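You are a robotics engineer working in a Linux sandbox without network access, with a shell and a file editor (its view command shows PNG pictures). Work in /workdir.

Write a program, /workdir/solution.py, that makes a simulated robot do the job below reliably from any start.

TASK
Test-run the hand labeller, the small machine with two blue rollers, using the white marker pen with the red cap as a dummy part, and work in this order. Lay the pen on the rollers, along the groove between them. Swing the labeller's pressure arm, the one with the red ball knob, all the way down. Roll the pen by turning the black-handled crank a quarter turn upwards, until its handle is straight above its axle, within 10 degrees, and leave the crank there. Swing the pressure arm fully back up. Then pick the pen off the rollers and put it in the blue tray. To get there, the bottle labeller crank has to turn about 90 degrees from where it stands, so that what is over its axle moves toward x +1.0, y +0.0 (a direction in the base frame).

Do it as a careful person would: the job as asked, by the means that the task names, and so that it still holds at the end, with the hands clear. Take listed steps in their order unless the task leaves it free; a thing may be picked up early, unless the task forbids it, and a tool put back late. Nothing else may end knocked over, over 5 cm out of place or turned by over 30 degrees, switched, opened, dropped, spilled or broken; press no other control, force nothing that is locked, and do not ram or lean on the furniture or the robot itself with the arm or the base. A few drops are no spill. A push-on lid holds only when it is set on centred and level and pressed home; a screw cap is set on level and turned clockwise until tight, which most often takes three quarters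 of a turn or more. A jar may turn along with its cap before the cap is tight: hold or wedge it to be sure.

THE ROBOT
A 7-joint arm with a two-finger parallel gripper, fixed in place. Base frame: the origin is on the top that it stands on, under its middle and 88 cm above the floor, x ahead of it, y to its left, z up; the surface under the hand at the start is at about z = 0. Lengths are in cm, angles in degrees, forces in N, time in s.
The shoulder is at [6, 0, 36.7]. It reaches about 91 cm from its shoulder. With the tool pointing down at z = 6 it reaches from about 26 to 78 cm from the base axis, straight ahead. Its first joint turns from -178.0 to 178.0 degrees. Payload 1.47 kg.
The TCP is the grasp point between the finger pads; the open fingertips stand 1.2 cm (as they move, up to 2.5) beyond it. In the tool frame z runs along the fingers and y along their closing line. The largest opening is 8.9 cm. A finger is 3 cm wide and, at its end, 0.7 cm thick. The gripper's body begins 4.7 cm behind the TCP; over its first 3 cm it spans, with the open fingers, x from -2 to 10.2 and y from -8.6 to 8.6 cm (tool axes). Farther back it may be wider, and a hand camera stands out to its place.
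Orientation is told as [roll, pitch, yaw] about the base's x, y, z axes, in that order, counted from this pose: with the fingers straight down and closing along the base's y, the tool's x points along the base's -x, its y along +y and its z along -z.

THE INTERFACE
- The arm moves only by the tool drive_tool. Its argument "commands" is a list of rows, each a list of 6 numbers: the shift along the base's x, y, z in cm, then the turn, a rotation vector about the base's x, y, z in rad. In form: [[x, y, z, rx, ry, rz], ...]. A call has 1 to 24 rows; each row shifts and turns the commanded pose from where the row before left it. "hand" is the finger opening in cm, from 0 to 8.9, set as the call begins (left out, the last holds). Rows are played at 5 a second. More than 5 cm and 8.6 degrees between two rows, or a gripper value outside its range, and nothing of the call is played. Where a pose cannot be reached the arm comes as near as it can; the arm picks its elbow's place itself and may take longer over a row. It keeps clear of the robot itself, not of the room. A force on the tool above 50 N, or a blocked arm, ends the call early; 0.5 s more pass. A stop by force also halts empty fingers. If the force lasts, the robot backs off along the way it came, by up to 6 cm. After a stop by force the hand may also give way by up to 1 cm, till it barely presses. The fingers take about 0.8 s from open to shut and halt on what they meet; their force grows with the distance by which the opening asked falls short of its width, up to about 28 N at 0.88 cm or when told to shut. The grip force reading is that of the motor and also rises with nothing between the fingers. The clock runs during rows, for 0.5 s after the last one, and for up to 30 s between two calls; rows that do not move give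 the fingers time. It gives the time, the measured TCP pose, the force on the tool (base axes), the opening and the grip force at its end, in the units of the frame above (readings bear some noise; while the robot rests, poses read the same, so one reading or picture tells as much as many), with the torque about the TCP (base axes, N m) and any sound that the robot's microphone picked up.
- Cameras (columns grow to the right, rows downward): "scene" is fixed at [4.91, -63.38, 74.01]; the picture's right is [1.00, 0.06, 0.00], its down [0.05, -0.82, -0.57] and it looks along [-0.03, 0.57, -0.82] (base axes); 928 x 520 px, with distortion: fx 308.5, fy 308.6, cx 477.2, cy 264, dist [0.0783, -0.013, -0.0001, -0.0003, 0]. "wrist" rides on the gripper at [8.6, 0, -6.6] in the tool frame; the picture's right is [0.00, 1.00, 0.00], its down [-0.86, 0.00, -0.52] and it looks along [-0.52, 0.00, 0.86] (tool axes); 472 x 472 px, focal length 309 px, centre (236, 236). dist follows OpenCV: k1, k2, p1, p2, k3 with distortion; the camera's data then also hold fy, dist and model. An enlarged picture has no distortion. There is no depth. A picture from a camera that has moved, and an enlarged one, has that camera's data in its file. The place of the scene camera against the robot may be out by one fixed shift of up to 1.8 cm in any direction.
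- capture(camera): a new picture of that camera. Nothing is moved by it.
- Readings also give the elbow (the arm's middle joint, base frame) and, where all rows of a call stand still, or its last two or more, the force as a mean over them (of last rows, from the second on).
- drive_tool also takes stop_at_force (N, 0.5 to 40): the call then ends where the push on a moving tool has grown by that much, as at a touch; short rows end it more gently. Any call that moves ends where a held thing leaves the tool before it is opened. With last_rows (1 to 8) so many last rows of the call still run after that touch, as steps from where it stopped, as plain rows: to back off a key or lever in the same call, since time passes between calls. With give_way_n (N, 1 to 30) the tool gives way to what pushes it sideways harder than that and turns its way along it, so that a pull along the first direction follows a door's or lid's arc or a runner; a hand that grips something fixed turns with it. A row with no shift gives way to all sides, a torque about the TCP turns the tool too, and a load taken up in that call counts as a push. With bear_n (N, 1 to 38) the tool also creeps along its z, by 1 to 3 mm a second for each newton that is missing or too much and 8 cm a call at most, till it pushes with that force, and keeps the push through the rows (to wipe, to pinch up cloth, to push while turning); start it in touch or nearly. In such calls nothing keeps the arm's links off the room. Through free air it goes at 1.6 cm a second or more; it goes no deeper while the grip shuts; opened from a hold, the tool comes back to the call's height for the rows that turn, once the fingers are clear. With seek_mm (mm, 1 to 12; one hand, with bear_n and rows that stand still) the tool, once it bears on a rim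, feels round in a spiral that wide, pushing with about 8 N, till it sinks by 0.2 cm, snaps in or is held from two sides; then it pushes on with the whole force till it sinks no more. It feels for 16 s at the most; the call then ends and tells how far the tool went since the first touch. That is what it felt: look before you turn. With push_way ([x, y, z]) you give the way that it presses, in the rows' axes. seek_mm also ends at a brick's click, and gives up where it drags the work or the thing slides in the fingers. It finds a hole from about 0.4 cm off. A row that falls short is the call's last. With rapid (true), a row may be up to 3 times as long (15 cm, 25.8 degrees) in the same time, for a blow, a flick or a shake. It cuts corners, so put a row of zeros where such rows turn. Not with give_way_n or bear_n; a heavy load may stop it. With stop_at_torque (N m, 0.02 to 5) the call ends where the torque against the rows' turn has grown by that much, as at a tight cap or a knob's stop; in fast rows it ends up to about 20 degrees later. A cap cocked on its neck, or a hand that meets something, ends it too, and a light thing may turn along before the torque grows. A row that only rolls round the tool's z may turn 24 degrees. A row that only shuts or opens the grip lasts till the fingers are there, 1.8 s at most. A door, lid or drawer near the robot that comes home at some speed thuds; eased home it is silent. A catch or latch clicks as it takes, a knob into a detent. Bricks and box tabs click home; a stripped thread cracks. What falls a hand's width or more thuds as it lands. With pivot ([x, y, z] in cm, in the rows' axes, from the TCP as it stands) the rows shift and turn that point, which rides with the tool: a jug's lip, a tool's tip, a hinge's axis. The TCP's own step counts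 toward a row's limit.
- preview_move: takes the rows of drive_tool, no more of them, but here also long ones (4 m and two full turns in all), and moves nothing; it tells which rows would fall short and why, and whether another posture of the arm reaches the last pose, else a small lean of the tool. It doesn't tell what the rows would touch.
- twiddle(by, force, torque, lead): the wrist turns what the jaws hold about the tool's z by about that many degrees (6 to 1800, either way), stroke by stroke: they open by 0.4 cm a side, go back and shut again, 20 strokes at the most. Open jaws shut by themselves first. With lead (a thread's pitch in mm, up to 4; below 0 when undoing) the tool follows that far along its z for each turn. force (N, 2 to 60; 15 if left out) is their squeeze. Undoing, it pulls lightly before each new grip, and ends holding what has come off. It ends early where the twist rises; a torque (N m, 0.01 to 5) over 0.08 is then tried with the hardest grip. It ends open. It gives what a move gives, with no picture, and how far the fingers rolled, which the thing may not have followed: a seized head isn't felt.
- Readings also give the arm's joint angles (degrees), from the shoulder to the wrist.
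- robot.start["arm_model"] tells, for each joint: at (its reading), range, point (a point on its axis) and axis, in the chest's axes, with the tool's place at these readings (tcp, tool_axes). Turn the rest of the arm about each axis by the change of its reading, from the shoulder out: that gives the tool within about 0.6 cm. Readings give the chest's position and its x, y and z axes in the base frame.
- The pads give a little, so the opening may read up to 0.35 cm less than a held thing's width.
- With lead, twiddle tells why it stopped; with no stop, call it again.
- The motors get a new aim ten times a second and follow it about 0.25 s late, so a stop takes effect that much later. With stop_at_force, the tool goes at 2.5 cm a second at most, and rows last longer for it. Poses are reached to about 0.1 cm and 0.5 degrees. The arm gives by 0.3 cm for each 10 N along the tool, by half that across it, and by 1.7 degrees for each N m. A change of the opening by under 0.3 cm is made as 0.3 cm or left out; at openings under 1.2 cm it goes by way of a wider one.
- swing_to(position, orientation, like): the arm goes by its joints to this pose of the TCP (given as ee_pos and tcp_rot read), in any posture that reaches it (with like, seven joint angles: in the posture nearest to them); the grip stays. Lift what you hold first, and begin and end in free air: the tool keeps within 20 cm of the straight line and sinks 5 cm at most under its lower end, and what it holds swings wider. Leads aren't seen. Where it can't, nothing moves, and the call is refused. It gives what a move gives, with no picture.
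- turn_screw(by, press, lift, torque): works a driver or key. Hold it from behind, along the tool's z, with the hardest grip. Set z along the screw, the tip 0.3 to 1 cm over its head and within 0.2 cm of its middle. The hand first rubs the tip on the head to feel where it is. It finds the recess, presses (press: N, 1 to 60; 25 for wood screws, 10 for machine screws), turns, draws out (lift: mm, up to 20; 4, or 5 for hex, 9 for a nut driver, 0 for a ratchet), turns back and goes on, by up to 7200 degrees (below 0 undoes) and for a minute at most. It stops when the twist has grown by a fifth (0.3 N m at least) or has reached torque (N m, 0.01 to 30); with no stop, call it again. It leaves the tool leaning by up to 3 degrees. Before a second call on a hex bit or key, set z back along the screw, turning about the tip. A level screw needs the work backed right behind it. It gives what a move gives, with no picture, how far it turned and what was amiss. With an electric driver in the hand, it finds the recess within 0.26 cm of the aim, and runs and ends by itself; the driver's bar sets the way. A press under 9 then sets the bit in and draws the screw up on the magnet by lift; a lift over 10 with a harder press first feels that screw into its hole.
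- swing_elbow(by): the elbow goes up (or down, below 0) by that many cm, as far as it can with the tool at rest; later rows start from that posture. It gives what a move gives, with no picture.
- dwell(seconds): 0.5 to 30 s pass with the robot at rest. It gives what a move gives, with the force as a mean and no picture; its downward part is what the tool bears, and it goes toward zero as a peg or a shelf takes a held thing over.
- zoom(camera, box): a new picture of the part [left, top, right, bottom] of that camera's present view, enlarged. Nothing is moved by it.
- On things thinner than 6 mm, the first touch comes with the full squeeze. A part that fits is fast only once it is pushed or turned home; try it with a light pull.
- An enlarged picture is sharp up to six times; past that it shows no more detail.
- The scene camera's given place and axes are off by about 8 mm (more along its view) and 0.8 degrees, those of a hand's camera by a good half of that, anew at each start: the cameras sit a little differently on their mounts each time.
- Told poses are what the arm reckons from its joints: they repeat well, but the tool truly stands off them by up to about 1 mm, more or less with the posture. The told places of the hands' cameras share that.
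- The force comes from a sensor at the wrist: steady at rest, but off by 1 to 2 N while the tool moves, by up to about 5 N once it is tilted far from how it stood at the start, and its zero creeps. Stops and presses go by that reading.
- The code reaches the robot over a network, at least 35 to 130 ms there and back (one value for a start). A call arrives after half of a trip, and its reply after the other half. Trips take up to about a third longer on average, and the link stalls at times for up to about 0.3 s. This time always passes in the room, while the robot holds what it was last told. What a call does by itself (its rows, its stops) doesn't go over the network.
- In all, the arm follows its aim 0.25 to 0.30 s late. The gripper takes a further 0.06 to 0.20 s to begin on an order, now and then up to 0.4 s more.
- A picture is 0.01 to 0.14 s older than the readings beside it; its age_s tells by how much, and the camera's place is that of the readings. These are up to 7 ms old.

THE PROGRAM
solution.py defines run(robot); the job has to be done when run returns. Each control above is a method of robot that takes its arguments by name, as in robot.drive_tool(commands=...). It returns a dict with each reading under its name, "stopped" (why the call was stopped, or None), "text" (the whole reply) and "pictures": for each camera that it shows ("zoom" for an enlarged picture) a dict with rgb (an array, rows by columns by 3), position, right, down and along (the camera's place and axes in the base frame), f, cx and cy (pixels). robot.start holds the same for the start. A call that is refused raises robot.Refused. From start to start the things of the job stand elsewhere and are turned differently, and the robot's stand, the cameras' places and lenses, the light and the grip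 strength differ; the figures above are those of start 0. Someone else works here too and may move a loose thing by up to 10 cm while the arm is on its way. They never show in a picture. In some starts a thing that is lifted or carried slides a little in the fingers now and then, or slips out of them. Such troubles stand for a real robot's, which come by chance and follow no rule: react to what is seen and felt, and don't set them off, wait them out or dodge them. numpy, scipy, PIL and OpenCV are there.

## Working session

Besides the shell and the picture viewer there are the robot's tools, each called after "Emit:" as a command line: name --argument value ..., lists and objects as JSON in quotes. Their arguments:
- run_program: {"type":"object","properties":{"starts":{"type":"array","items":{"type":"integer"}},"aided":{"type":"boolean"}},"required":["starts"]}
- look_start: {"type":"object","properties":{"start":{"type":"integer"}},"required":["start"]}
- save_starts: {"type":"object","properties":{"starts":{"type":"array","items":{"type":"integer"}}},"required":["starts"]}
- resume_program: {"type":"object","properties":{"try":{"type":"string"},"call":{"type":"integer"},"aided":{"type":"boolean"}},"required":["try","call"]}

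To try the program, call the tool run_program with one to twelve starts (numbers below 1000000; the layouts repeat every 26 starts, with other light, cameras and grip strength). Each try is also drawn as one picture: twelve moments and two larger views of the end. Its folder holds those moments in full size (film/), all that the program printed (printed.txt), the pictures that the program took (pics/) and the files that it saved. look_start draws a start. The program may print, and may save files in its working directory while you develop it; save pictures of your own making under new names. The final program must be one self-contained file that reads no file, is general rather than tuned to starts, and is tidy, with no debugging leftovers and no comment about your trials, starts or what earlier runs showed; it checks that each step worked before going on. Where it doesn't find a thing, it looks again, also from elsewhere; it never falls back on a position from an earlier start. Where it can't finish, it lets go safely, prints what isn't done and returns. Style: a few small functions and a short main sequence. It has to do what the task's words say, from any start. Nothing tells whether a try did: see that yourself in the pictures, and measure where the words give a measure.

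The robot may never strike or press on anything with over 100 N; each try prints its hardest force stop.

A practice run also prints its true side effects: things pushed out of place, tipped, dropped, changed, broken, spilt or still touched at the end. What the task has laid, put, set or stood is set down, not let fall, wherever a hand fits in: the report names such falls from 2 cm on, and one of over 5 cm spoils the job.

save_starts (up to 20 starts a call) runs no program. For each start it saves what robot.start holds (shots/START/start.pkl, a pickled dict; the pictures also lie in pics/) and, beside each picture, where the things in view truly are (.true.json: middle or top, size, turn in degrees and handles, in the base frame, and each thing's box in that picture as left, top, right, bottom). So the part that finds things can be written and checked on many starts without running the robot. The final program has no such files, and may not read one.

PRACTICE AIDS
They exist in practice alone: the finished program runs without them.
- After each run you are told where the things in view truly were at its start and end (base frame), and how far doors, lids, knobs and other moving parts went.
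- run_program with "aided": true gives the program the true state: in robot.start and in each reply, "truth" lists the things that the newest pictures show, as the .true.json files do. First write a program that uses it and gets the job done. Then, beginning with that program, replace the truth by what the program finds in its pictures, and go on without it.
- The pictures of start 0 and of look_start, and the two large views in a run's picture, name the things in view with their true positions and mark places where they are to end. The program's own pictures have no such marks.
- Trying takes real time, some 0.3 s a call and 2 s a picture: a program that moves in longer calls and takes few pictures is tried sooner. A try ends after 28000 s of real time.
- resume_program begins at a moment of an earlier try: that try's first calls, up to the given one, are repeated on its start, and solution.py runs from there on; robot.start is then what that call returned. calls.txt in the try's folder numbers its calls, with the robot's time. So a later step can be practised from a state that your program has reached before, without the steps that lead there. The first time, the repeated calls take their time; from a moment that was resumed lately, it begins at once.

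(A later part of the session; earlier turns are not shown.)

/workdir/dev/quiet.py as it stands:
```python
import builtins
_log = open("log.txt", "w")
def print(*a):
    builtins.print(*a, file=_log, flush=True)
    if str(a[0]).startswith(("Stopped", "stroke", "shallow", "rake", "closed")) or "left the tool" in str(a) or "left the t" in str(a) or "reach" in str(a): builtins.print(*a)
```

```bash
cd /workdir && cat build.sh && wc -l src/*.py && cat src/a_head.py src/b_vision.py
```

```text
cat src/a_head.py src/b_vision.py src/c_arm.py src/d_job.py src/e_take.py > solution.py
if [ "$1" = final ]; then sed -i '/# DBG$/d' solution.py; fi
if [ "$1" = quiet ]; then cat dev/quiet.py >> solution.py; fi
python -m py_compile solution.py
  157 src/a_head.py
  241 src/b_vision.py
  125 src/c_arm.py
  349 src/d_job.py
  156 src/e_take.py
 1028 total
"""Test-run of the hand labeller with the marker pen as a dummy part.

The labeller's frame lies on the bench under the middle of the rollers: u points to the
machine's back, v along the rollers away from the crank, z up. Units are cm, degrees and N.
"""
from collections import namedtuple
from contextlib import suppress
from functools import partial
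from itertools import product

import cv2
import numpy as np
from scipy.optimize import least_squares
from scipy.spatial.transform import Rotation

U, V, UP = np.eye(3)

SHOULDER = np.array([6.0, 0.0, 36.7])
ARM_SPAN, HAND_LENGTH, WRIST_OFFSET = 64.9, 24.7, 7.6
CAMERA = np.array([8.6, 0.0, -6.6])
FINGERTIP, PAD_HALF_WIDTH = 2.48, 1.5
HUB_RADIUS, HUB_HEIGHT = 35.0, 45.0

ROLLER_U, ROLLER_Z, ROLLER_RADIUS, ROLLER_END = 2.07, 6.0, 1.33, 6.8
GROOVE, LEDGE = np.array([0.0, 0.0, 6.78]), np.array([3.3, 0.0, 7.85])
LEVER_PIVOT, LEVER_KNOB = np.array([7.2, 0.0, 13.4]), np.array([3.7, 0.0, 11.0])
KNOB_RADIUS, LEVER_UP, LEVER_DOWN = 1.3, 0.0, 85.0
CRANK_AXLE, CRANK_HANDLE = np.array([-2.07, -14.5, 6.0]), np.array([-4.5, 0.0, 0.0])
HANDLE_WIDTH, CRANK_UP = 2.24, 90.0
PEN_RADIUS, PEN_END, PEN_ON_PLATE, PEN_ON_ROLLERS = 0.87, 6.75, 1.67, 7.9
CAP, PLUG, RED_RADIUS = (2.03, 6.55), (-6.0, -6.75), 0.82
TRAY_RIM = 5.0

# Solid parts as boxes, each from its lowest to its highest corner, in their own frames.
MACHINE = np.array([
    [[-3.4, -7.0, 4.6], [3.4, 7.0, 7.3]],
    [[-5.5, 7.0, 0.0], [8.5, 7.7, 7.5]],
    [[-5.5, -7.7, 0.0], [8.5, -7.0, 7.5]],
    [[-7.7, -16.3, 4.8], [-1.0, -7.7, 7.2]],
    [[-3.2, -16.3, 4.8], [-1.0, -9.5, 11.7]],
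    [[5.9, -8.2, 18.5], [13.0, 8.2, 26.0]],
    [[5.9, 6.8, 0.0], [13.0, 8.2, 22.0]],
    [[5.9, -8.2, 0.0], [13.0, -6.8, 22.0]]])
TRAY_WALLS = np.array([
    [[9.3, -8.5, 0.0], [11.0, 8.5, 5.0]], [[-11.0, -8.5, 0.0], [-9.3, 8.5, 5.0]],
    [[-11.0, 6.8, 0.0], [11.0, 8.5, 5.0]], [[-11.0, -8.5, 0.0], [11.0, -6.8, 5.0]]])

RED, ROLLER_BLUE, TRAY_BLUE = (-12, 12), (200, 214), (215, 232)

Pen = namedtuple("Pen", "centre axis")


class Trouble(Exception):
    """A step cannot go on."""


class Dropped(Trouble):
    """The pen has left the fingers."""


# ---------------------------------------------------------------- geometry

def turn(axis, degrees):
    return Rotation.from_rotvec(np.radians(degrees) * np.asarray(axis)).as_matrix()


def wrap(degrees):
    return (degrees + 180) % 360 - 180


def bearing(vector):
    return np.degrees(np.arctan2(vector[1], vector[0]))


def unit(vector):
    return vector / np.linalg.norm(vector, axis=-1, keepdims=True)


def tool(heading, lean=0.0):
    """Fingers down, the camera's side towards `heading`, the fingers leaning to that side."""
    return turn(UP, heading) @ turn(V, -lean) @ np.diag([1.0, -1.0, -1.0])


def reachable(position, axes, margin=1.5):
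    wrist = position - HAND_LENGTH * axes[:, 2] - SHOULDER
    across = np.linalg.norm(np.cross(wrist, axes[:, 2])) - WRIST_OFFSET
    return np.hypot(wrist @ axes[:, 2], across) < ARM_SPAN - margin


def leaned_out(axes, target, offset):
    """The pose that has the tool's point `offset` at `target`, leaned outward as reach demands."""
    hinge = unit(np.cross(target - SHOULDER, UP))
    for degrees in range(0, 46, 3):
        leaned = turn(hinge, degrees) @ axes
        if reachable(target - leaned @ offset, leaned):
            return target - leaned @ offset, leaned
    raise Trouble("the place is out of reach")


def viewpoint(target, axes, distance):
    """The pose from which the wrist camera sees `target` well clear of the fingers."""
    return leaned_out(axes, target, CAMERA + distance * np.array([-0.4, 0.0, 0.92]))


def to_polar(position, axes):
    """A pose as radius, azimuth, height, spin against the radius, and swing out of plumb."""
    hinge = np.cross(-UP, axes[:, 2])
    swing = hinge / np.sinc(np.arccos(np.clip(-axes[2, 2], -1, 1)) / np.pi)
    heading = bearing(Rotation.from_rotvec(-swing).apply(axes[:, 0]))
    out = position - SHOULDER
    return np.r_[np.hypot(*out[:2]), bearing(out), position[2], wrap(heading - bearing(out)), swing]


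def from_polar(polar):
    radius, azimuth, height, spin = polar[:4]
    position = turn(UP, azimuth) @ [radius, 0, height] + SHOULDER * [1, 1, 0]
    return position, Rotation.from_rotvec(polar[4:]).as_matrix() @ tool(azimuth + spin)


class Frame:
    """A place on the bench with a yaw."""

    def __init__(self, x, y, yaw):
        self.origin, self.yaw, self.axes = np.array([x, y, 0.0]), yaw, turn(UP, yaw)

    def point(self, local):
        return self.origin + np.asarray(local) @ self.axes.T

    def local(self, point):
        return (point - self.origin) @ self.axes

    def meets(self, boxes, points, margin=0.4):
        local = self.local(points)[:, None]
        return ((local > boxes[:, 0] - margin) & (local < boxes[:, 1] + margin)).all(axis=2).any()


def grid(xs, ys, zs):
    return np.stack(np.meshgrid(xs, ys, zs, indexing="ij"), axis=-1).reshape(-1, 3)


def hand_points(position, axes):
    """Points on the nearly shut hand, all but its fingertips."""
    fingers = [grid([-1.5, 0, 1.5], [-y, y], z) for y, z in
               ((2.5, 0.5), (2.8, -0.7), (3.8, -2.2), (4.9, -3.5), (5.6, -4.8), (6.3, -6), (6.3, -8.5))]
    body = grid([-3.7, 0, 3.7], [-5.3, 0, 5.3], [-6.5, -9, -12, -15])
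    camera = grid([6, 7.5, 9, 10.5], [-2.3, 0, 2.3], -6.3)
    return position + np.concatenate(fingers + [body, camera, grid(-5.5, [-2, 2], -8)]) @ axes.T


def knob_at(angle):
    return LEVER_PIVOT + turn(V, -angle) @ LEVER_KNOB


def handle_at(angle):
    return CRANK_AXLE + turn(V, angle) @ CRANK_HANDLE


# ---------------------------------------------------------------- pictures

class View:
    """A white-balanced picture and its camera, corrected by `mount` (shift, then turn)."""

    def __init__(self, picture, mount=np.zeros(6)):
        self.told = np.array(picture["position"]), np.stack(
            [picture["right"], picture["down"], picture["along"]], axis=1)
        self.focal, self.middle = picture["f"], np.array([picture["cx"], picture["cy"]]) - 0.5
        self.lens = picture.get("dist", np.zeros(2))[:2]
        self.remount(mount)
        rgb = cv2.GaussianBlur(picture["rgb"].astype(np.float32) / 255, (0, 0), 0.6)
        high, low = rgb.max(axis=2), rgb.min(axis=2)
        grey = rgb[(high - low < 0.3 * high) & (high > 0.2) & (high < 0.96)]
        if len(grey) > 500:
            rgb /= np.median(grey / grey.mean(axis=1, keepdims=True), axis=0)
        self.hue, self.saturation, self.value = cv2.split(cv2.cvtColor(rgb, cv2.COLOR_RGB2HSV))

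    def remount(self, mount):
        position, axes = self.told
        self.position = position + axes @ mount[:3]
        self.axes = axes @ Rotation.from_rotvec(mount[3:], degrees=True).as_matrix()

    def mask(self, colour):
        hue_fits = (self.hue - colour[0]) % 360 < colour[1] - colour[0]
        return (hue_fits & (self.saturation > 0.33) & (self.value > 0.1)).astype(np.uint8)

    def rays(self, pixels):
        flat = (pixels - self.middle) / self.focal
        return unit(np.c_[flat, np.ones(len(flat))] @ self.axes.T)

    def sample(self, image, points):
        """The image's values where the points show, NaN where they are out of view."""
        local = (points - self.position) @ self.axes
        flat = local[..., :2] / np.maximum(local[..., 2:], 0.01)
        square = (flat ** 2).sum(axis=-1, keepdims=True)
        bent = flat * (1 + self.lens[0] * square + self.lens[1] * square ** 2)
        column, row = np.moveaxis(np.rint(bent * self.focal + self.middle), -1, 0)
        seen = (square[..., 0] < 4.5) & (column >= 0) & (row >= 0)
        seen &= (column < image.shape[1]) & (row < image.shape[0])
        values = np.full(seen.shape, np.nan)
        values[seen] = image[row[seen].astype(int), column[seen].astype(int)]
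        return values

    def outline(self, colour, near, radius):
        """Pixels on the edge of that colour, within `radius` of the point `near`."""
        mask = cv2.morphologyEx(self.mask(colour), cv2.MORPH_OPEN, np.ones((3, 3), np.uint8))
        contours, _ = cv2.findContours(mask, cv2.RETR_EXTERNAL, cv2.CHAIN_APPROX_NONE)
        pixels = np.concatenate([np.zeros((0, 1, 2)), *contours])[:, 0]
        inside = ((pixels > 1) & (pixels < np.array(mask.shape[::-1]) - 2)).all(axis=1)
        away = np.linalg.norm(np.cross(self.rays(pixels), near - self.position), axis=1)
        return pixels[inside & (away < radius)]


def patches(view, colour, height, smallest, largest):
    """Middles of the patches of that colour and area (cm2) on a level plane round the robot."""
    cell, line = 0.4, np.arange(-100, 100, 0.4)
    plane = view.sample(view.mask(colour), grid(line + SHOULDER[0], line, height)) > 0
    plane = cv2.morphologyEx(plane.reshape(len(line), -1).astype(np.uint8), cv2.MORPH_CLOSE,
                             np.ones((5, 5), np.uint8))
    _, _, stats, middles = cv2.connectedComponentsWithStats(plane)
    return [middle[::-1] * cell + line[0] + SHOULDER[:2]
            for area, middle in zip(stats[1:, cv2.CC_STAT_AREA] * cell ** 2, middles[1:])
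            if smallest < area < largest]


def best_match(view, marks, around, span, step, yaws):
    """The score and frame at which the marks (image, points, weight) agree best with the view."""
    line = np.arange(-span, span + step / 2, step)
    places = grid(around[0] + line, around[1] + line, 0)
    scores = np.zeros((len(yaws), len(places)))
    for row, yaw in zip(scores, yaws):
        for image, points, weight in marks:
            values = view.sample(image, places[:, None] + points @ turn(UP, yaw).T)
            row += weight * np.nan_to_num(values).mean(axis=1)
    best_yaw, best_place = np.unravel_index(scores.argmax(), scores.shape)
    return scores.max(), Frame(*places[best_place, :2], yaws[best_yaw])


def soft(mask, sigma=1.0):
    return cv2.GaussianBlur(mask.astype(np.float32), (0, 0), sigma)


def halo(mask, pixels):
    """1 on the mask, fading within some pixels of it."""
    return np.exp(-np.minimum(cv2.distanceTransform(1 - mask, cv2.DIST_L2, 3) / pixels, 5) ** 2)


def roller_marks(view):
    blue, along = soft(view.mask(ROLLER_BLUE)), np.linspace(-6, 6, 7)
    rollers = grid([-2.5, -1.7, 1.7, 2.5], along, ROLLER_Z + 0.3)
    around = np.r_[grid([-2, 2], [-8.5, 8.5], ROLLER_Z), grid([-5.5, 5.5], [-4, 0, 4], ROLLER_Z)]
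    return [(blue, rollers, 1.0), (blue, around, -1.0), (blue, grid(0, along, ROLLER_Z), -0.1)]


def spot_labeller(view):
    """Rough frames of a pair of blue rollers with a red knob behind it, the likeliest first."""
    marks = roller_marks(view) + [(halo(view.mask(RED), 4), knob_at(LEVER_UP)[None], 0.5)]
    found = [best_match(view, marks, middle, 4, 0.8, np.arange(0, 360, 4))
             for middle in patches(view, ROLLER_BLUE, ROLLER_Z, 25, 260)]
    print("labeller scores", [round(float(s), 2) for s, _ in found])  # DBG
    return [frame for score, frame in sorted(found, key=lambda f: -f[0]) if score > 1.02]


def spot_tray(view, least=0.72):
    """Frames of blue rectangles of the tray's size, the likeliest first."""
    blue = soft(view.mask(TRAY_BLUE), 2)
    inside = grid(np.linspace(-10, 10, 7), np.linspace(-7.5, 7.5, 5), TRAY_RIM)
    around = np.r_[grid([-13.5, 13.5], [-8, -4, 0, 4, 8], TRAY_RIM),
                   grid([-10, -5, 0, 5, 10], [-11, 11], TRAY_RIM)]
    marks = [(blue, inside, 1.0), (blue, around, -1.0)]
    found = [best_match(view, marks, middle, 7, 0.7, np.arange(0, 180, 5))
             for middle in patches(view, TRAY_BLUE, TRAY_RIM, 150, 800)]
    print("tray scores", [round(float(s), 2) for s, _ in found])  # DBG
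    return [frame for score, frame in sorted(found, key=lambda f: -f[0]) if score > least]


def spot_pen(view):
    """Level pens on the bench or as high as the rollers, told by cap and plug, the likeliest first."""
    red, found = view.mask(RED), []
    for height in (PEN_RADIUS, PEN_ON_ROLLERS):
        beside = np.r_[grid([-6, -3, 0, 3, 6], [-2.5, 2.5], height), grid([-8, -4.5, 1, 8], 0, height)]
        marks = [(soft(red), grid(np.linspace(2.5, 6.1, 5), [-0.4, 0.4], height), 1.0),
                 (soft(red), beside, -2.0), (halo(red, 1.5), grid(-6.35, 0, height), 0.5)]
        for middle in patches(view, RED, height, 3, 30):
            score, frame = best_match(view, marks, middle, 6, 0.4, np.arange(0, 360, 4))
            found.append((score, Pen(frame.point(height * UP), frame.axes[:, 0])))
    print("pen scores", [(round(float(s), 2), float(p.centre[2])) for s, p in found if s > 1])  # DBG
    return [pen for score, pen in sorted(found, key=lambda f: -f[0]) if score > 1.1]


def miss_cylinder(view, rays, start, end, radius):
    """How far each ray passes outside a cylinder's coat, or its end face at `end`; below 0 inside."""
    axis, offset = unit(end - start), view.position - start
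    cosine = rays @ axis
    across = rays - cosine[:, None] * axis
    sine = np.linalg.norm(across, axis=1)
    sideways = np.abs(np.cross(across, axis) @ offset) / sine
    along = offset @ axis - cosine * (across @ offset) / sine ** 2
    slant = cosine / sine * np.sqrt(np.maximum(radius ** 2 - sideways ** 2, 0))
    beyond = np.maximum(slant - along, along - np.abs(slant) - np.linalg.norm(end - start))
    return np.maximum(sideways - radius, beyond * sine)


def fit_edges(misses, spread):
    """Offsets of about `spread` that bring the edges onto a model, and the share that fits."""
    def residuals(x, scale):
        miss = misses(x * spread) / scale
        return np.r_[miss / np.sqrt(1 + miss ** 2), x]

    x = np.zeros(len(spread))
    for scale in (0.6, 0.25, 0.1):
        x = least_squares(residuals, x, args=(scale,), max_nfev=25).x
    left = np.abs(misses(x * spread))
    return x * spread, (left < 0.15).sum() / max(len(left), 100)


def fit_labeller(views, frame):
    """The labeller's frame and the wrist camera's mounting error from views of the rollers."""
    edges = [view.outline(ROLLER_BLUE, frame.point(GROOVE), 9) for view in views]

    def moved(x):
        return Frame(*(frame.origin[:2] + x[:2]), frame.yaw + x[2])

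    def misses(x):
        rollers = [moved(x).point(grid(u, [-ROLLER_END - x[3], ROLLER_END + x[3]], ROLLER_Z))
                   for u in (-ROLLER_U, ROLLER_U)]
        result = []
        for view, pixels in zip(views, edges):
            view.remount(x[5:])
            rays = view.rays(pixels)
            result.append(np.minimum(*[miss_cylinder(view, rays, *ends, ROLLER_RADIUS + x[4])
                                       for ends in rollers]))
        return np.concatenate(result)

    x, share = fit_edges(misses, np.r_[2, 2, 5, 0.03, 0.03, [0.3] * 3, [0.2] * 3])
    print("fit labeller", moved(x).origin.round(2), round(moved(x).yaw, 2), x[3:].round(2), round(share, 2))  # DBG
    return (moved(x), x[5:]) if share > 0.55 else (None, None)


def fit_pen(view, pen):
    """The pen near a guess, from the outlines of its cap and plug; None if it isn't there."""
    edges = [view.rays(view.outline(RED, pen.centre + np.mean(part) * pen.axis, radius))
             for part, radius in ((CAP, 4.2), (PLUG, 3.0))]
    side = unit(np.cross(UP, pen.axis))

    def moved(x):
        return Pen(pen.centre + x[:3], unit(pen.axis + x[3] * side + x[4] * UP))

    def misses(x):
        centre, axis = moved(x)
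        return np.concatenate([miss_cylinder(view, rays, *(centre + np.outer(part, axis)), RED_RADIUS)
                               for rays, part in zip(edges, (CAP, PLUG))])

    if min(map(len, edges)) < 15:
        return None
    x, share = fit_edges(misses, np.array([1, 1, 0.3, 0.2, 0.05]))
    if share > 0.5: print("fit", moved(x).centre.round(1), round(share, 2))  # DBG
    return moved(x) if share > 0.5 else None


def clutter(view, pen):
    """An image that is high near the outlines of all things but the pen and the half-open fingers."""
    shade = cv2.GaussianBlur(np.clip(view.value * 255, 0, 255).astype(np.uint8), (0, 0), 1.5)
    edges = cv2.Canny(shade, 28, 70) > 0
    pixels = np.argwhere(edges)[:, ::-1]
    right, down = ((pixels - view.middle) / view.focal).T
    ends = pen.centre + np.outer([-PEN_END, PEN_END], pen.axis)
    edges[edges] = (miss_cylinder(view, view.rays(pixels), *ends, PEN_RADIUS) > 1) & (
        (down < 0.05) | (np.abs(right) > 0.22 + 1.1 * down))
    return halo(edges.astype(np.uint8), 14)


def lever_angle(view, labeller):
    """The pressure arm's angle, from where the red knob shows on its arc; None if unseen."""
    angles = np.arange(LEVER_UP - 10, LEVER_DOWN + 10, 0.5)
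    knobs = labeller.point([knob_at(angle) for angle in angles])
    rays = view.rays(view.outline(RED, labeller.point(knob_at(LEVER_DOWN / 2)), 11))
    misses = np.linalg.norm(np.cross(rays[:, None], knobs - view.position), axis=2) - KNOB_RADIUS
    votes = np.exp(-(misses / 0.2) ** 2).sum(axis=0)
    girth = 2 * np.pi * KNOB_RADIUS * view.focal / np.linalg.norm(knobs - view.position, axis=1)
    print("lever", angles[votes.argmax()], round((votes / girth).max(), 2))  # DBG
    return angles[votes.argmax()] if (votes / girth).max() > 0.25 else None


def crank_angle(view, labeller, expected):
    """The crank's angle above level, from where its black handle stands out; None if unseen."""
    angles = np.arange(-25, 125, 1.0)
    grips = labeller.point([handle_at(angle) + grid(0, [-0.8, -0.3, 0.2], 0) for angle in angles])
    sideways = unit(np.cross(labeller.axes[:, 1], grips - view.position))

    def shade(*offsets):
        return np.mean([view.sample(view.value, grips + offset * sideways) for offset in offsets], axis=(0, 2))

    outside = np.minimum(shade(-1.2, -1.35), shade(1.2, 1.35))
    contrast = np.nan_to_num(1 - shade(-1.0, -0.85, -0.4, 0.4, 0.85, 1.0) / (outside + 0.01))
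    best = np.argmax(np.convolve(contrast, np.ones(3) / 3, "same") - 0.01 * np.minimum(abs(angles - expected), 10))
    print("crank", angles[best], contrast[best].round(2))  # DBG
    return angles[best] if contrast[best] > 0.22 else None
```

```bash
cd /workdir && cat src/c_arm.py src/d_job.py
```

```text
# ---------------------------------------------------------------- the arm

class Arm:
    """The robot with its latest readings, the pose last asked of it and the pen it holds, in tool axes."""

    def __init__(self, robot):
        self.robot, self.mount, self.held = robot, np.zeros(6), None
        self.read(robot.start)
        self.aim = self.position, self.axes

    def read(self, reply):
        self.position = np.array(reply["ee_pos"], float)
        self.axes = Rotation.from_euler("xyz", reply["tcp_rot"], degrees=True).as_matrix() @ tool(180)
        self.force, self.torque = np.array(reply["ft_force"]), np.array(reply["wrist_torque"])
        self.gap, self.joints = reply["finger_gap"], reply["joint angles"]
        self.reply = reply  # DBG

    def look(self, camera="wrist"):
        picture = self.robot.capture(camera=camera)["pictures"][camera]
        return View(picture, self.mount if camera == "wrist" else np.zeros(6))

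    def corner(self, across=0.0):
        """Where the pads' lowest corner is, `across` along the closing line."""
        return self.position + self.axes @ [-PAD_HALF_WIDTH, across, FINGERTIP]

    def grip(self, opening):
        self.read(self.robot.drive_tool(commands=[[0] * 6] * 2, hand=opening))

    def pinch(self, pen):
        """Shut the fingers on that pen; whether they have it."""
        self.grip(0)
        if 1.35 < self.gap < 2.15:
            self.held = Pen((pen.centre - self.position) @ self.axes, pen.axis @ self.axes)
        return self.held is not None

    def release(self):
        self.held = None
        self.grip(2.7)

    def follow(self, poses, step=4.0, degrees=7.5, pressing=False, **options):
        """Drive through the poses; False if a touch (stop_at_force) ended the move.

        While `pressing` the arm is bent, so rows count from its aim instead of from its pose.
        """
        position, axes = self.aim if pressing else (self.position, self.axes)
        rows = []
        for next_position, next_axes in poses:
            shift = next_position - position
            twist = Rotation.from_matrix(next_axes @ axes.T).as_rotvec()
            count = int(max(np.linalg.norm(shift) / step, np.degrees(np.linalg.norm(twist)) / degrees)) + 1
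            rows += [(np.r_[shift, twist] / count).tolist()] * count
            position, axes = next_position, next_axes
        rows.append([0] * 6)
        self.aim = position, axes
        for first in range(0, len(rows), 24):
            reply = self.robot.drive_tool(commands=rows[first:first + 24], **options)
            self.read(reply)
            if reply["stopped"] or "out of reach" in reply["text"]:
                print("   stop:", (reply["stopped"] or "")[:45] or reply["text"][:300], self.position, self.force)  # DBG
                self.aim = self.position, self.axes
                if "left the tool" in (reply["stopped"] or ""):
                    self.held = None
                    raise Dropped("what was held left the fingers")
                if reply["stopped"] and "stop_at_force" in options:
                    return False
                raise Trouble(reply["stopped"] or "a pose is out of reach")
        return True

    def move(self, position, axes=None, **options):
        return self.follow([(position, self.axes if axes is None else axes)], **options)

    def polar(self):
        polar = to_polar(self.position, self.axes)
        if abs(polar[3]) > 150 and polar[3] * self.joints[6] > 0:
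            polar[3] -= 360 * np.sign(polar[3])
        return polar

    def sweep(self, stations, **options):
        """Drive round the base through polar stations, elbow up, so that no joint winds up."""
        if 55 < abs(self.joints[2]) < 100:
            before = self.joints[:3]  # DBG
            with suppress(self.robot.Refused):
                self.read(self.robot.swing_elbow(by=15))
            print("elbow", before, self.joints[:3])  # DBG
        poses, start = [], self.polar()
        for end in stations:
            change = np.abs(end - start)
            length = np.hypot(change[0], change[2]) + np.radians(change[1]) * max(start[0], end[0])
            angle = abs((end - start)[[1, 3]].sum()) + np.degrees(np.linalg.norm(change[4:]))
            count = int(max(length / 3.9, angle / 7.4)) + 1
            poses += [from_polar(polar) for polar in np.linspace(start, end, count + 1)[1:]]
            start = end
        self.follow(poses, **options)

    def travel(self, position, axes, **options):
        self.sweep([to_polar(position, axes)], **options)

    def via_hub(self, goal, **options):
        """Draw in, swing round high and close to the base, and reach out to the polar `goal`."""
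        hubs = [np.r_[HUB_RADIUS, polar[1], HUB_HEIGHT, polar[3], 0, 0, 0] for polar in (self.polar(), goal)]
        self.sweep(hubs + [goal], **options)

    def approach(self, position, axes, **options):
        """Go to a pose in free air: straight on if it is near, else by way of the hub."""
        if np.linalg.norm(position - self.position) < 32:
            self.travel(position, axes, **options)
        else:
            self.via_hub(to_polar(position, axes), **options)


def survey(arm, poses=()):
    """Pictures from where the arm is, from the poses given, then from all round the base."""
    yield arm.look()
    yield arm.look("scene")
    for pose in poses:
        arm.approach(*pose)
        yield arm.look()
    _, azimuth, _, spin = arm.polar()[:4]
    for next_azimuth in sorted(range(-105, 106, 30), key=lambda a: abs(a - azimuth)):
        with suppress(Trouble):
            arm.via_hub(np.r_[HUB_RADIUS, next_azimuth, HUB_HEIGHT, np.copysign(155, spin), 0, 0, 0])
        yield arm.look()
        yield arm.look("scene")


# ---------------------------------------------------------------- finding things

def in_the_open(labeller, point, front=-15):
    """Whether the point is on the free part of the bench, before the row of machines."""
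    return labeller.local(point)[0] < front and 22 < np.hypot(*(point - SHOULDER)[:2]) < 88


def far_side(labeller):
    """The heading along the rollers that points away from the robot."""
    return labeller.yaw - np.copysign(90, labeller.local(SHOULDER)[1])


def measure_labeller(arm, labeller):
    """Look at the rollers from three sides, which also calibrates the wrist camera."""
    sideways = turn(labeller.axes[:, 1], -15) @ tool(far_side(labeller), 12)
    views = []
    for axes in (tool(labeller.yaw + 180, -15), sideways, tool(labeller.yaw, 40)):
        pose = viewpoint(labeller.point(GROOVE), axes, 30)
        if views:
            arm.travel(*pose)
        else:
            arm.via_hub(to_polar(*pose), hand=6)
        views.append(arm.look())
        print("view", arm.reply["joint angles"], arm.reply["elbow"])  # DBG
        if len(views) == 1:
            yaws = labeller.yaw + np.arange(-14, 15, 2)
            _, labeller = best_match(views[0], roller_marks(views[0]), labeller.origin, 6, 0.5, yaws)
        labeller, mount = fit_labeller(views, labeller)
        if labeller is None:
            return None
    arm.mount = mount
    return labeller


def find_labeller(arm):
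    for view in survey(arm):
        for rough in spot_labeller(view)[:1]:
            labeller = measure_labeller(arm, rough)
            if labeller:
                return labeller
    raise Trouble("the labeller was not found")


def find_tray(arm, labeller):
    for view in survey(arm):
        for rough in [tray for tray in spot_tray(view) if in_the_open(labeller, tray.origin)][:1]:
            axes = tool(bearing(rough.origin - SHOULDER), 35)
            arm.via_hub(to_polar(*viewpoint(rough.point(TRAY_RIM * UP), axes, 45)))
            for tray in spot_tray(arm.look(), least=0.85):
                if np.linalg.norm(tray.origin - rough.origin) < 16:
                    return tray
    raise Trouble("the tray was not found")


def by_the_rollers(labeller, point):
    return np.all(np.abs(labeller.local(point)[:2]) < [7, 9])


def likely_pens(view, labeller):
    """The pens in the view that lie before the machines, or on or under the rollers."""
    return [pen for pen in spot_pen(view) if by_the_rollers(labeller, pen.centre)
            or pen.centre[2] < TRAY_RIM and in_the_open(labeller, pen.centre, front=-4)]


def find_pen(arm, labeller):
    """Spot the pen, then measure it from close by; the pen and that view."""
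    from_above = turn(labeller.axes[:, 1], -12) @ tool(far_side(labeller), 15)
    from_front = viewpoint(labeller.point([-4, 0, PEN_ON_PLATE]), tool(labeller.yaw + 180, -35), 30)
    for view in survey(arm, [viewpoint(labeller.point([-14, 0, 0]), from_above, 42), from_front]):
        for guess in likely_pens(view, labeller)[:1]:
            hidden = by_the_rollers(labeller, guess.centre) and guess.centre[2] < ROLLER_Z
            arm.approach(*(from_front if hidden else viewpoint(guess.centre, from_above, 32)), hand=3)
            close = arm.look()
            for pen in likely_pens(close, labeller):
                pen = fit_pen(close, pen)
                if pen:
                    return pen, close
    raise Trouble("the pen was not found")


def lies_at(pen, labeller, place):
    near = np.all(np.abs(labeller.local(pen.centre) - place) < [0.7, 0.8, 0.8])
    return near and abs(pen.axis @ labeller.axes[:, 1]) > np.cos(np.radians(7))


def pen_lying_at(view, labeller, place):
    """The pen, if it lies along the rollers at that place of the labeller, either way round."""
    for way in (1, -1):
        pen = fit_pen(view, Pen(labeller.point(place), way * labeller.axes[:, 1]))
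        if pen and lies_at(pen, labeller, place):
            return pen
    return None


# ---------------------------------------------------------------- taking the pen

def corner_pose(point, axes, across=0.0):
    """The pose that puts the pads' lowest corner, `across` along the closing line, at `point`."""
    return point - axes @ [-PAD_HALF_WIDTH, across, FINGERTIP], axes


def pinch_pose(centre, axes):
    """The pose that has a level pen with this centre just within the pads' lowest corner."""
    along = unit(np.cross(UP, axes[:, 1]) * np.sign(np.cross(UP, axes[:, 1]) @ axes[:, 0]))
    down = np.cross(along, axes[:, 1])
    return corner_pose(centre + (0.65 - 0.9 * abs(axes[2, 1])) * down - along, axes)


def groove_lean(labeller, least):
    """The smallest lean along the rollers at which the groove is in reach."""
    for lean in range(least, 41, 2):
        if reachable(*pinch_pose(labeller.point(GROOVE), tool(far_side(labeller), lean))):
            return lean
    raise Trouble("the rollers are out of reach")


def held_pen(arm):
    """Where the pen now is in the fingers, in the base frame."""
    pen = fit_pen(arm.look(), Pen(arm.position + arm.axes @ arm.held.centre, arm.axes @ arm.held.axis))
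    if arm.gap < 1.0:
        arm.held = None
        raise Dropped("the pen is not in the fingers")
    if pen:
        arm.held = Pen((pen.centre - arm.position) @ arm.axes, pen.axis @ arm.axes)
    print("in hand", arm.held.centre.round(2), arm.held.axis.round(3))  # DBG
    return Pen(arm.position + arm.axes @ arm.held.centre, arm.axes @ arm.held.axis)


def pen_points(pen):
    return pen.centre + np.outer(np.linspace(-PEN_END, PEN_END, 7), pen.axis)


def before_rollers(labeller, axes, height=11.5):
    """A pose in front of the rollers, from which the hand gets in under the pressure arm."""
    return pinch_pose(labeller.point([-9, 0, height]), axes)


def back_out(arm, labeller, height):
    """Leave the rollers to the front, then rise."""
    front = arm.position - labeller.axes[:, 0] * max(0, labeller.local(arm.position)[0] + 8)
    arm.follow([(front, arm.axes), (np.r_[front[:2], height], arm.axes)], step=2.5)


def grasp_pose(pen, lean, camera_at_cap, roll, shift):
    """A pinch on the lying pen, rolled about it and shifted along it."""
    azimuth = bearing(pen.centre - SHOULDER)
    centre = pen.centre if pen.centre[2] > 1.2 else np.r_[pen.centre[:2], PEN_RADIUS]
    heading = azimuth + np.clip(wrap(bearing(pen.axis) + 180 * (not camera_at_cap) - azimuth), -168, 168)
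    return pinch_pose(centre + shift * pen.axis, turn(turn(UP, heading) @ U, roll) @ tool(heading, lean))


def plan_grasp(pen, view, labeller, solids, failed):
    """The plainest grasp in reach that keeps off the solids (frame, boxes) and whatever else the view shows.

    If it can, it holds the pen so that the cap will point away from the crank.
    """
    lean, crowding = groove_lean(labeller, least=10), clutter(view, pen)
    costs = {}
    for at_cap, roll, shift in product((True, False), range(-24, 25, 4), (0, -1.5, 1.5, -3, 3, -4.5)):
        position, axes = grasp_pose(pen, lean, at_cap, roll, shift)
        hand = hand_points(position, axes)
        path = np.concatenate([hand - back * axes[:, 2] for back in range(0, 12, 2)])
        low = hand[(hand[:, 2] < 10.5) & (labeller.local(hand)[:, 0] < -21)]
        if reachable(position, axes, 1.0) and not any(frame.meets(boxes, path) for frame, boxes in solids):
            costs[lean, at_cap, roll, shift] = (
                abs(roll) + 2 * abs(shift) + 9 * (at_cap != (far_side(labeller) > labeller.yaw))
                + 4 * np.nansum(view.sample(crowding, low))
                + 30 * sum(np.linalg.norm(position - 7 * axes[:, 2] - place) < 2 for place in failed))
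    print("plan", [(k[1:], round(costs[k])) for k in sorted(costs, key=costs.get)[:2]])  # DBG
    return min(costs, key=costs.get, default=None)


def pick_up(arm, labeller, pen, grasp):
    """Come down on the pen, looking again on the way; pinch and lift it unless it has gone or the hand touches."""
    position, axes = grasp_pose(pen, *grasp)
    above = position - 13 * axes[:, 2]
    arm.sweep([to_polar(above + 3 * UP, axes), to_polar(above, axes)], hand=3)
    for back in (3, 0):
        seen = fit_pen(arm.look(), pen)
        if seen is None or np.linalg.norm(seen.centre - pen.centre) > 2 or seen.axis @ pen.axis < 0.95:
            break
        position, axes = grasp_pose(seen, *grasp)
        if not arm.move(position - back * axes[:, 2], axes, step=0.5, stop_at_force=5):
            break
    else:
        if arm.pinch(seen):
            print("grasp", (arm.position - position).round(2), arm.gap, arm.force)  # DBG
            if labeller.meets(MACHINE, pen_points(seen) + 4 * UP, 1.5):
                arm.move(arm.position + labeller.axes @ [-7, 0, 0.7], step=1)
            arm.move(arm.position + max(3, 11.5 - pen.centre[2]) * unit(UP - axes[:, 2]), step=2)
            return
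        arm.grip(3)
    arm.move(above)


def tips_pose(labeller, u, z, tilt, ahead=0.0):
    """The pose, tilted to the front, whose fingertips are at u and z, `ahead` of their middle."""
    lean = groove_lean(labeller, least=0)
    upright = tool(far_side(labeller), lean)
    v = -upright[:, 0] @ labeller.axes[:, 1] * (0.5 if lean else PAD_HALF_WIDTH)
    across = -np.copysign(ahead, upright[:, 1] @ labeller.axes[:, 0])
    return corner_pose(labeller.point([u, v, z]), turn(labeller.axes[:, 1], -tilt) @ upright, across)


def roll_out(arm, labeller):
    """Lead the pen over the idle roller with the front fingertip, pressing it towards that roller's axle."""
    opening, radius = 1.9, 2.65
    arm.move(*tips_pose(labeller, -0.85, 8.4, 5, opening / 2), step=1, hand=opening)
    path = [(-0.85, 7.6, 5), (-0.85, 7.05, 5)] + [
        (ROLLER_U - radius * np.cos(np.radians(angle)), ROLLER_Z + radius * np.sin(np.radians(angle)), angle / 4.4)
        for angle in range(23, 104, 4)]
    arm.follow([tips_pose(labeller, *place, opening / 2) for place in path], step=0.3, pressing=True)


def take_off_rollers(arm, labeller):
    """The groove is too deep for the pads, so roll the pen up against the peel plate and pinch it there."""
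    above, height = tips_pose(labeller, 2.1, 9.7, 22), 7.7
    arm.travel(*before_rollers(labeller, above[1]), hand=4)
    for _ in range(10):
        arm.move(*above, step=2, hand=4)
        view = arm.look()
        pen = pen_lying_at(view, labeller, LEDGE)
        if pen:
            arm.move(*tips_pose(labeller, 2.55, height, 17), step=0.3, degrees=1, stop_at_force=6)
            print("ledge", labeller.local(arm.corner()).round(2), (arm.force @ labeller.axes).round(1))  # DBG
            if arm.pinch(Pen(pen.centre + labeller.axes @ [-0.8, 0, 0.3], pen.axis)) and (arm.gap > 1.58 or height < 7.5):
                print("closed", arm.gap, (arm.force @ labeller.axes).round(1))  # DBG
                arm.move(*tips_pose(labeller, 1.2, 9.6, 17), step=0.7)
                break
            print("shallow", arm.gap)  # DBG
            arm.release()
            height -= 0.12
        elif pen_lying_at(view, labeller, GROOVE):
            roll_out(arm, labeller)
            print("stroke")  # DBG
        else:
            break
    back_out(arm, labeller, 17)


def rake_out(arm, labeller, centre):
    """Reach under the front roller with the lower finger, and roll the pen to the front with its back."""
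    axes = turn(labeller.axes[:, 1], -62) @ tool(far_side(labeller))
    upward, inward = axes[:, 1] * np.sign(axes[2, 1]), axes[:, 2]
    u = labeller.local(centre)[0]
    rise, depth = np.clip(-0.47 * (u + 0.6), 0, 0.6), np.clip(-0.9 * (u + 0.85), -0.7, 1)
    over_pen = labeller.point([min(u, -0.6), 0, PEN_ON_PLATE]) + (6.1 + rise) * upward + axes @ [-3.8, 0, depth]
    arm.travel(over_pen - 9 * inward, axes, hand=8.9)
    print(arm.joints)  # DBG
    arm.move(over_pen, step=0.5, stop_at_force=4)
    print("rake", round(u, 2), ((arm.position - over_pen) @ axes).round(2))  # DBG
    arm.move(arm.position - 1.3 * upward, step=0.2, stop_at_force=4)
    print("rake", ((arm.position - over_pen) @ axes).round(2), arm.force @ axes)  # DBG
    start = arm.position - 0.25 * upward
    end = start - 7 * unit(inward + labeller.axes[:, 0])
    arm.follow([(start, axes), (end, axes), (end - 4 * inward + 7 * UP, axes)], step=1.2)


def fetch_pen(arm, labeller, solids):
    """Find the pen wherever it lies and lift it."""
    failed = []
    for _ in range(10):
        pen, view = find_pen(arm, labeller)
        if lies_at(pen, labeller, GROOVE) or lies_at(pen, labeller, LEDGE):
            take_off_rollers(arm, labeller)
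        elif grasp := plan_grasp(pen, view, labeller, solids, failed):
            position, axes = grasp_pose(pen, *grasp)
            failed.append(position - 7 * axes[:, 2])
            pick_up(arm, labeller, pen, grasp)
        elif by_the_rollers(labeller, pen.centre) and pen.centre[2] < ROLLER_Z:
            sight = pen.centre - view.position
            rake_out(arm, labeller, pen.centre + sight * (PEN_ON_PLATE - pen.centre[2]) / sight[2])
        else:
            raise Trouble("the pen lies where the hand cannot get at it")
        if arm.held:
            return
    raise Trouble("the pen could not be picked up")


# ---------------------------------------------------------------- setting the pen down

def set_in_groove(arm, labeller):
    """Centre the held pen between the side plates, lower it to a touch and let go."""
    along = labeller.axes[:, 1]
    axes = turn(along, -3) @ tool(far_side(labeller), groove_lean(labeller, least=10))
    arm.travel(*before_rollers(labeller, axes))
    arm.move(*pinch_pose(labeller.point([0, 0, 10]), axes), step=1)
    for nudge in (0, 0.25, -0.25, 0.5, -0.5):
        pen = held_pen(arm)
        levelling = Rotation.from_rotvec(np.cross(pen.axis, along) * np.sign(pen.axis @ along)).as_matrix()
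        offset = levelling @ (arm.position - pen.centre)
        print("held", labeller.local(pen.centre).round(2), (pen.axis @ labeller.axes).round(3))  # DBG
        arm.move(labeller.point([0, nudge, 8.9]) + offset, levelling @ arm.axes, step=0.7, degrees=3)
        arm.move(labeller.point([0, nudge, 6.6]) + offset, step=0.2, stop_at_force=3.5)
        print("touch", labeller.local(arm.position - offset).round(2), arm.corner()[2].round(2), arm.force, arm.torque)  # DBG
        if min((arm.position - offset)[2] - 0.55, arm.corner()[2]) < 7.45:
            arm.release()
            arm.move(arm.position + 2 * UP, step=1)
            return
        arm.move(arm.position + 1.5 * UP, step=1)
    raise Trouble("the pen does not go in between the side plates")


def tray_pose(arm, tray):
    """The most upright pose that lays the held pen level on the tray's floor, clear of the walls."""
    centre, axis = arm.held
    lean = np.degrees(np.arctan(axis[2] / axis[0]))
    azimuth, spin = bearing(tray.origin - SHOULDER), arm.polar()[3]
    shifts = (-3, -1.5, 0, 1.5, 3)

    def cost(choice):
        new_spin, roll, x, y = choice
        askew = np.sin(np.radians(azimuth + new_spin - tray.yaw))
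        return abs(roll) + 2 * np.hypot(x, y) + abs(new_spin - spin) / 30 + 10 * askew ** 2

    for new_spin, roll, x, y in sorted(product(range(-140, 141, 10), range(-32, 33, 4), shifts, shifts), key=cost):
        along, place = turn(UP, azimuth + new_spin) @ U, tray.point([x, y, PEN_RADIUS + 0.3])
        axes = turn(along, roll) @ tool(azimuth + new_spin, lean)
        position = place - axes @ centre
        if reachable(position, axes, 1.0) and not tray.meets(TRAY_WALLS, pen_points(Pen(place, along)), 1.4) \
                and not tray.meets(TRAY_WALLS, hand_points(position, axes), 0.7):
            print("tray plan", new_spin, roll, x, y)  # DBG
            return position, axes
    raise Trouble("the tray is out of reach")


def set_in_tray(arm, labeller, tray):
    """Carry the pen over, check that the tray still stands there, lower the pen to a touch and let go."""
    for _ in range(6):
        position, axes = tray_pose(arm, tray)
        arm.travel(*leaned_out(axes, position + 16 * UP, np.zeros(3)))
        seen = [t for t in spot_tray(arm.look(), least=0.4) if np.linalg.norm(t.origin - tray.origin) < 16]
        print("tray seen", [(t.origin - tray.origin).round(1) for t in seen])  # DBG
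        if seen and np.linalg.norm(seen[0].origin - tray.origin) < 2:
            held_pen(arm)
            position, axes = tray_pose(arm, tray)
            arm.travel(position + 8 * UP, axes)
            arm.move(position + 1.5 * UP, axes, step=2)
            arm.move(position - 1.0 * UP, axes, step=0.25, stop_at_force=3.5)
            print("tray touch", (arm.position - position).round(2), arm.force)  # DBG
            if arm.position[2] < position[2] + 1.4:
                arm.release()
                arm.move(*leaned_out(axes, position + 16 * UP, np.zeros(3)), step=2)
                return tray
            arm.move(position + 16 * UP, step=2)
        tray = seen[0] if seen else find_tray(arm, labeller)
    raise Trouble("the pen could not be set down in the tray")
```

```bash
cd /workdir && cat src/e_take.py
```

```text
# ---------------------------------------------------------------- working the machine

def read_angle(arm, measure, *details):
    """An angle measured in the wrist picture, if need be from further back."""
    for _ in range(3):
        angle = measure(arm.look(), *details)
        if angle is not None:
            return angle
        arm.move(arm.position + arm.axes @ [0, 1.5, -3])
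    raise Trouble("a handle of the labeller cannot be made out")


def knob_axes(labeller, angle):
    """The hand comes from the robot's side and rolls with the knob, so that a pad pushes it along its arc."""
    heading = (labeller.yaw + far_side(labeller)) / 2
    roll = np.copysign(0.85 * np.clip(angle - 5, 0, LEVER_DOWN), labeller.local(SHOULDER)[1])
    for lean in range(35, 76, 5):
        if reachable(labeller.point(knob_at(LEVER_UP - 10)), tool(heading, lean), 1.3):
            return tool(heading, lean) @ turn(UP, roll)
    raise Trouble("the pressure arm is out of reach")


def swing_lever(arm, labeller, start, goal):
    """Take the knob and swing the pressure arm on to its stop, until it is seen to be there."""
    way, in_pads = np.sign(goal - start), np.array([-0.3, 0.0, 0.4])

    def pose(angle, back=0):
        axes = knob_axes(labeller, angle)
        return labeller.point(knob_at(angle)) - axes @ (in_pads + back * UP), axes

    def reached():
        spoke = labeller.local(arm.position + arm.axes @ in_pads) - LEVER_PIVOT
        return bearing(spoke[[0, 2]]) - bearing(LEVER_KNOB[[0, 2]])

    arm.travel(labeller.point([-12, 0, 31]), knob_axes(labeller, start), hand=5.5)
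    arm.move(*pose(start, 8))
    for _ in range(6):
        angle = read_angle(arm, lever_angle, labeller)
        if way * (goal - angle) < 3:
            arm.move(labeller.point([-12, 0, 31]))
            return
        arm.follow([pose(angle, 8), pose(angle)], step=1.5)
        arm.grip(0)
        print("knob grip", arm.gap, arm.force, arm.reply["finger_force"], arm.reply["joint angles"])  # DBG
        with suppress(Trouble):
            arm.follow([pose(a) for a in np.linspace(angle, goal, int(abs(goal - angle) / 3) + 2)], pressing=True)
            for beyond in np.arange(2.5, 21, 2.5):
                before = reached()
                arm.move(*pose(goal + way * beyond), pressing=True)
                if way * (reached() - before) < 1.5 or np.linalg.norm(arm.force) > 40:
                    break
            print("knob end", round(reached(), 1), arm.gap, (arm.force @ labeller.axes).round(1), arm.reply["joint angles"])  # DBG
            arm.move(arm.position, arm.aim[1], pressing=True, step=0.5)
        arm.grip(5.5)
        arm.move(arm.position - 8 * arm.axes[:, 2], step=2.5)
    raise Trouble("the pressure arm is not at its stop")


def turn_crank(arm, labeller):
    """Cage the handle loosely and lead it up until it is seen to stand above the axle."""
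    axes = turn(labeller.axes[:, 1], -40) @ tool(labeller.yaw - 90)

    def pose(angle, back=1.0):
        return labeller.point(handle_at(angle)) - back * axes[:, 2], axes

    def lag(way):
        """By how many degrees the pushing pad is still short of the handle's upright place."""
        short = (labeller.point(handle_at(CRANK_UP)) - arm.position) @ -arm.axes[:, 1] * way
        return np.degrees((short + (arm.gap - HANDLE_WIDTH) / 2) / (4.5 * np.cos(np.radians(40))))

    arm.travel(labeller.point([-15, -8, 24]), axes, hand=4.5)
    arm.move(*pose(0, 10))
    for expected in (0, CRANK_UP, CRANK_UP, CRANK_UP, CRANK_UP):
        angle = read_angle(arm, crank_angle, labeller, expected)
        if abs(angle - CRANK_UP) < 7:
            arm.move(labeller.point([-15, -8, 24]))
            return
        way, aim = np.sign(CRANK_UP - angle), CRANK_UP
        arm.follow([pose(angle, 10), pose(angle)], step=2)
        arm.grip(HANDLE_WIDTH + 0.35)
        print("crank grip", arm.gap, arm.force)  # DBG
        arm.follow([pose(a) for a in np.linspace(angle, aim, int(abs(aim - angle) / 5) + 2)], pressing=True)
        while lag(way) > 1.5 and abs(aim - CRANK_UP) < 35:
            aim += way * min(lag(way), 8)
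            arm.move(*pose(aim), pressing=True, step=0.3)
        print("crank lag", round(aim), round(lag(way), 1), arm.gap, (arm.force @ labeller.axes).round(1))  # DBG
        arm.move(arm.position, axes, pressing=True, step=0.3)
        arm.grip(4.5)
        arm.move(*pose(CRANK_UP, 10), step=2.5)
    raise Trouble("the crank's handle is not above its axle")


# ---------------------------------------------------------------- the job

def lay_pen(arm, labeller):
    for _ in range(5):
        try:
            fetch_pen(arm, labeller, [(labeller, MACHINE)])
            set_in_groove(arm, labeller)
        except Dropped:
            arm.release()
        laid = pen_lying_at(arm.look(), labeller, GROOVE)
        back_out(arm, labeller, 24)
        if laid:
            return
    raise Trouble("the pen does not lie in the groove")


def stow_pen(arm, labeller):
    tray = find_tray(arm, labeller)
    print("tray", tray.origin.round(1), tray.yaw)  # DBG
    arm.via_hub(to_polar(*before_rollers(labeller, tool(far_side(labeller), 20), 22)))
    for attempt in range(5):
        try:
            if attempt == 0:
                take_off_rollers(arm, labeller)
            if not arm.held:
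                fetch_pen(arm, labeller, [(labeller, MACHINE), (tray, TRAY_WALLS)])
            tray = set_in_tray(arm, labeller, tray)
        except Dropped:
            arm.release()
            back_out(arm, labeller, 24)
            continue
        if any(np.all(np.abs(tray.local(pen.centre)) < [9, 7, 2]) for pen in spot_pen(arm.look())):
            return
    raise Trouble("the pen does not lie in the tray")


def let_go(arm, labeller):
    """Set a held pen down before the machine, open the fingers and draw the hand back."""
    if arm.held:
        with suppress(Dropped):
            back_out(arm, labeller, 20)
            axes = tool(far_side(labeller), groove_lean(labeller, least=10))
            arm.approach(*pinch_pose(labeller.point([-17, 0, 12]), axes))
            arm.move(*pinch_pose(labeller.point([-17, 0, 0]), axes), step=0.5, stop_at_force=3.5)
    arm.grip(min(arm.gap + 1.5, 8.9))
    arm.move(arm.position - 8 * arm.axes[:, 2], step=1, stop_at_force=8)


def run(robot):
    arm, labeller = Arm(robot), None
    steps = [("lay the pen on the rollers", lay_pen),
             ("swing the pressure arm down", partial(swing_lever, start=LEVER_UP, goal=LEVER_DOWN)),
             ("turn the crank", turn_crank),
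             ("swing the pressure arm up", partial(swing_lever, start=LEVER_DOWN, goal=LEVER_UP)),
             ("put the pen in the tray", stow_pen)]
    try:
        labeller = find_labeller(arm)
        while steps:
            steps[0][1](arm, labeller)
            print("Done:", steps.pop(0)[0])
    except (Trouble, robot.Refused) as trouble:
        print(f"Stopped, as {trouble}. Not done:", "; ".join(name for name, _ in steps))
        with suppress(Trouble, robot.Refused):
            let_go(arm, labeller)
```

```bash
cd /workdir && cat dev/quiet.py && sh build.sh quiet
```

```text
import builtins
_log = open("log.txt", "w")
def print(*a):
    builtins.print(*a, file=_log, flush=True)
    if str(a[0]).startswith(("Stopped", "stroke", "shallow", "rake", "closed")) or "left the tool" in str(a) or "left the t" in str(a) or "reach" in str(a): builtins.print(*a)
```

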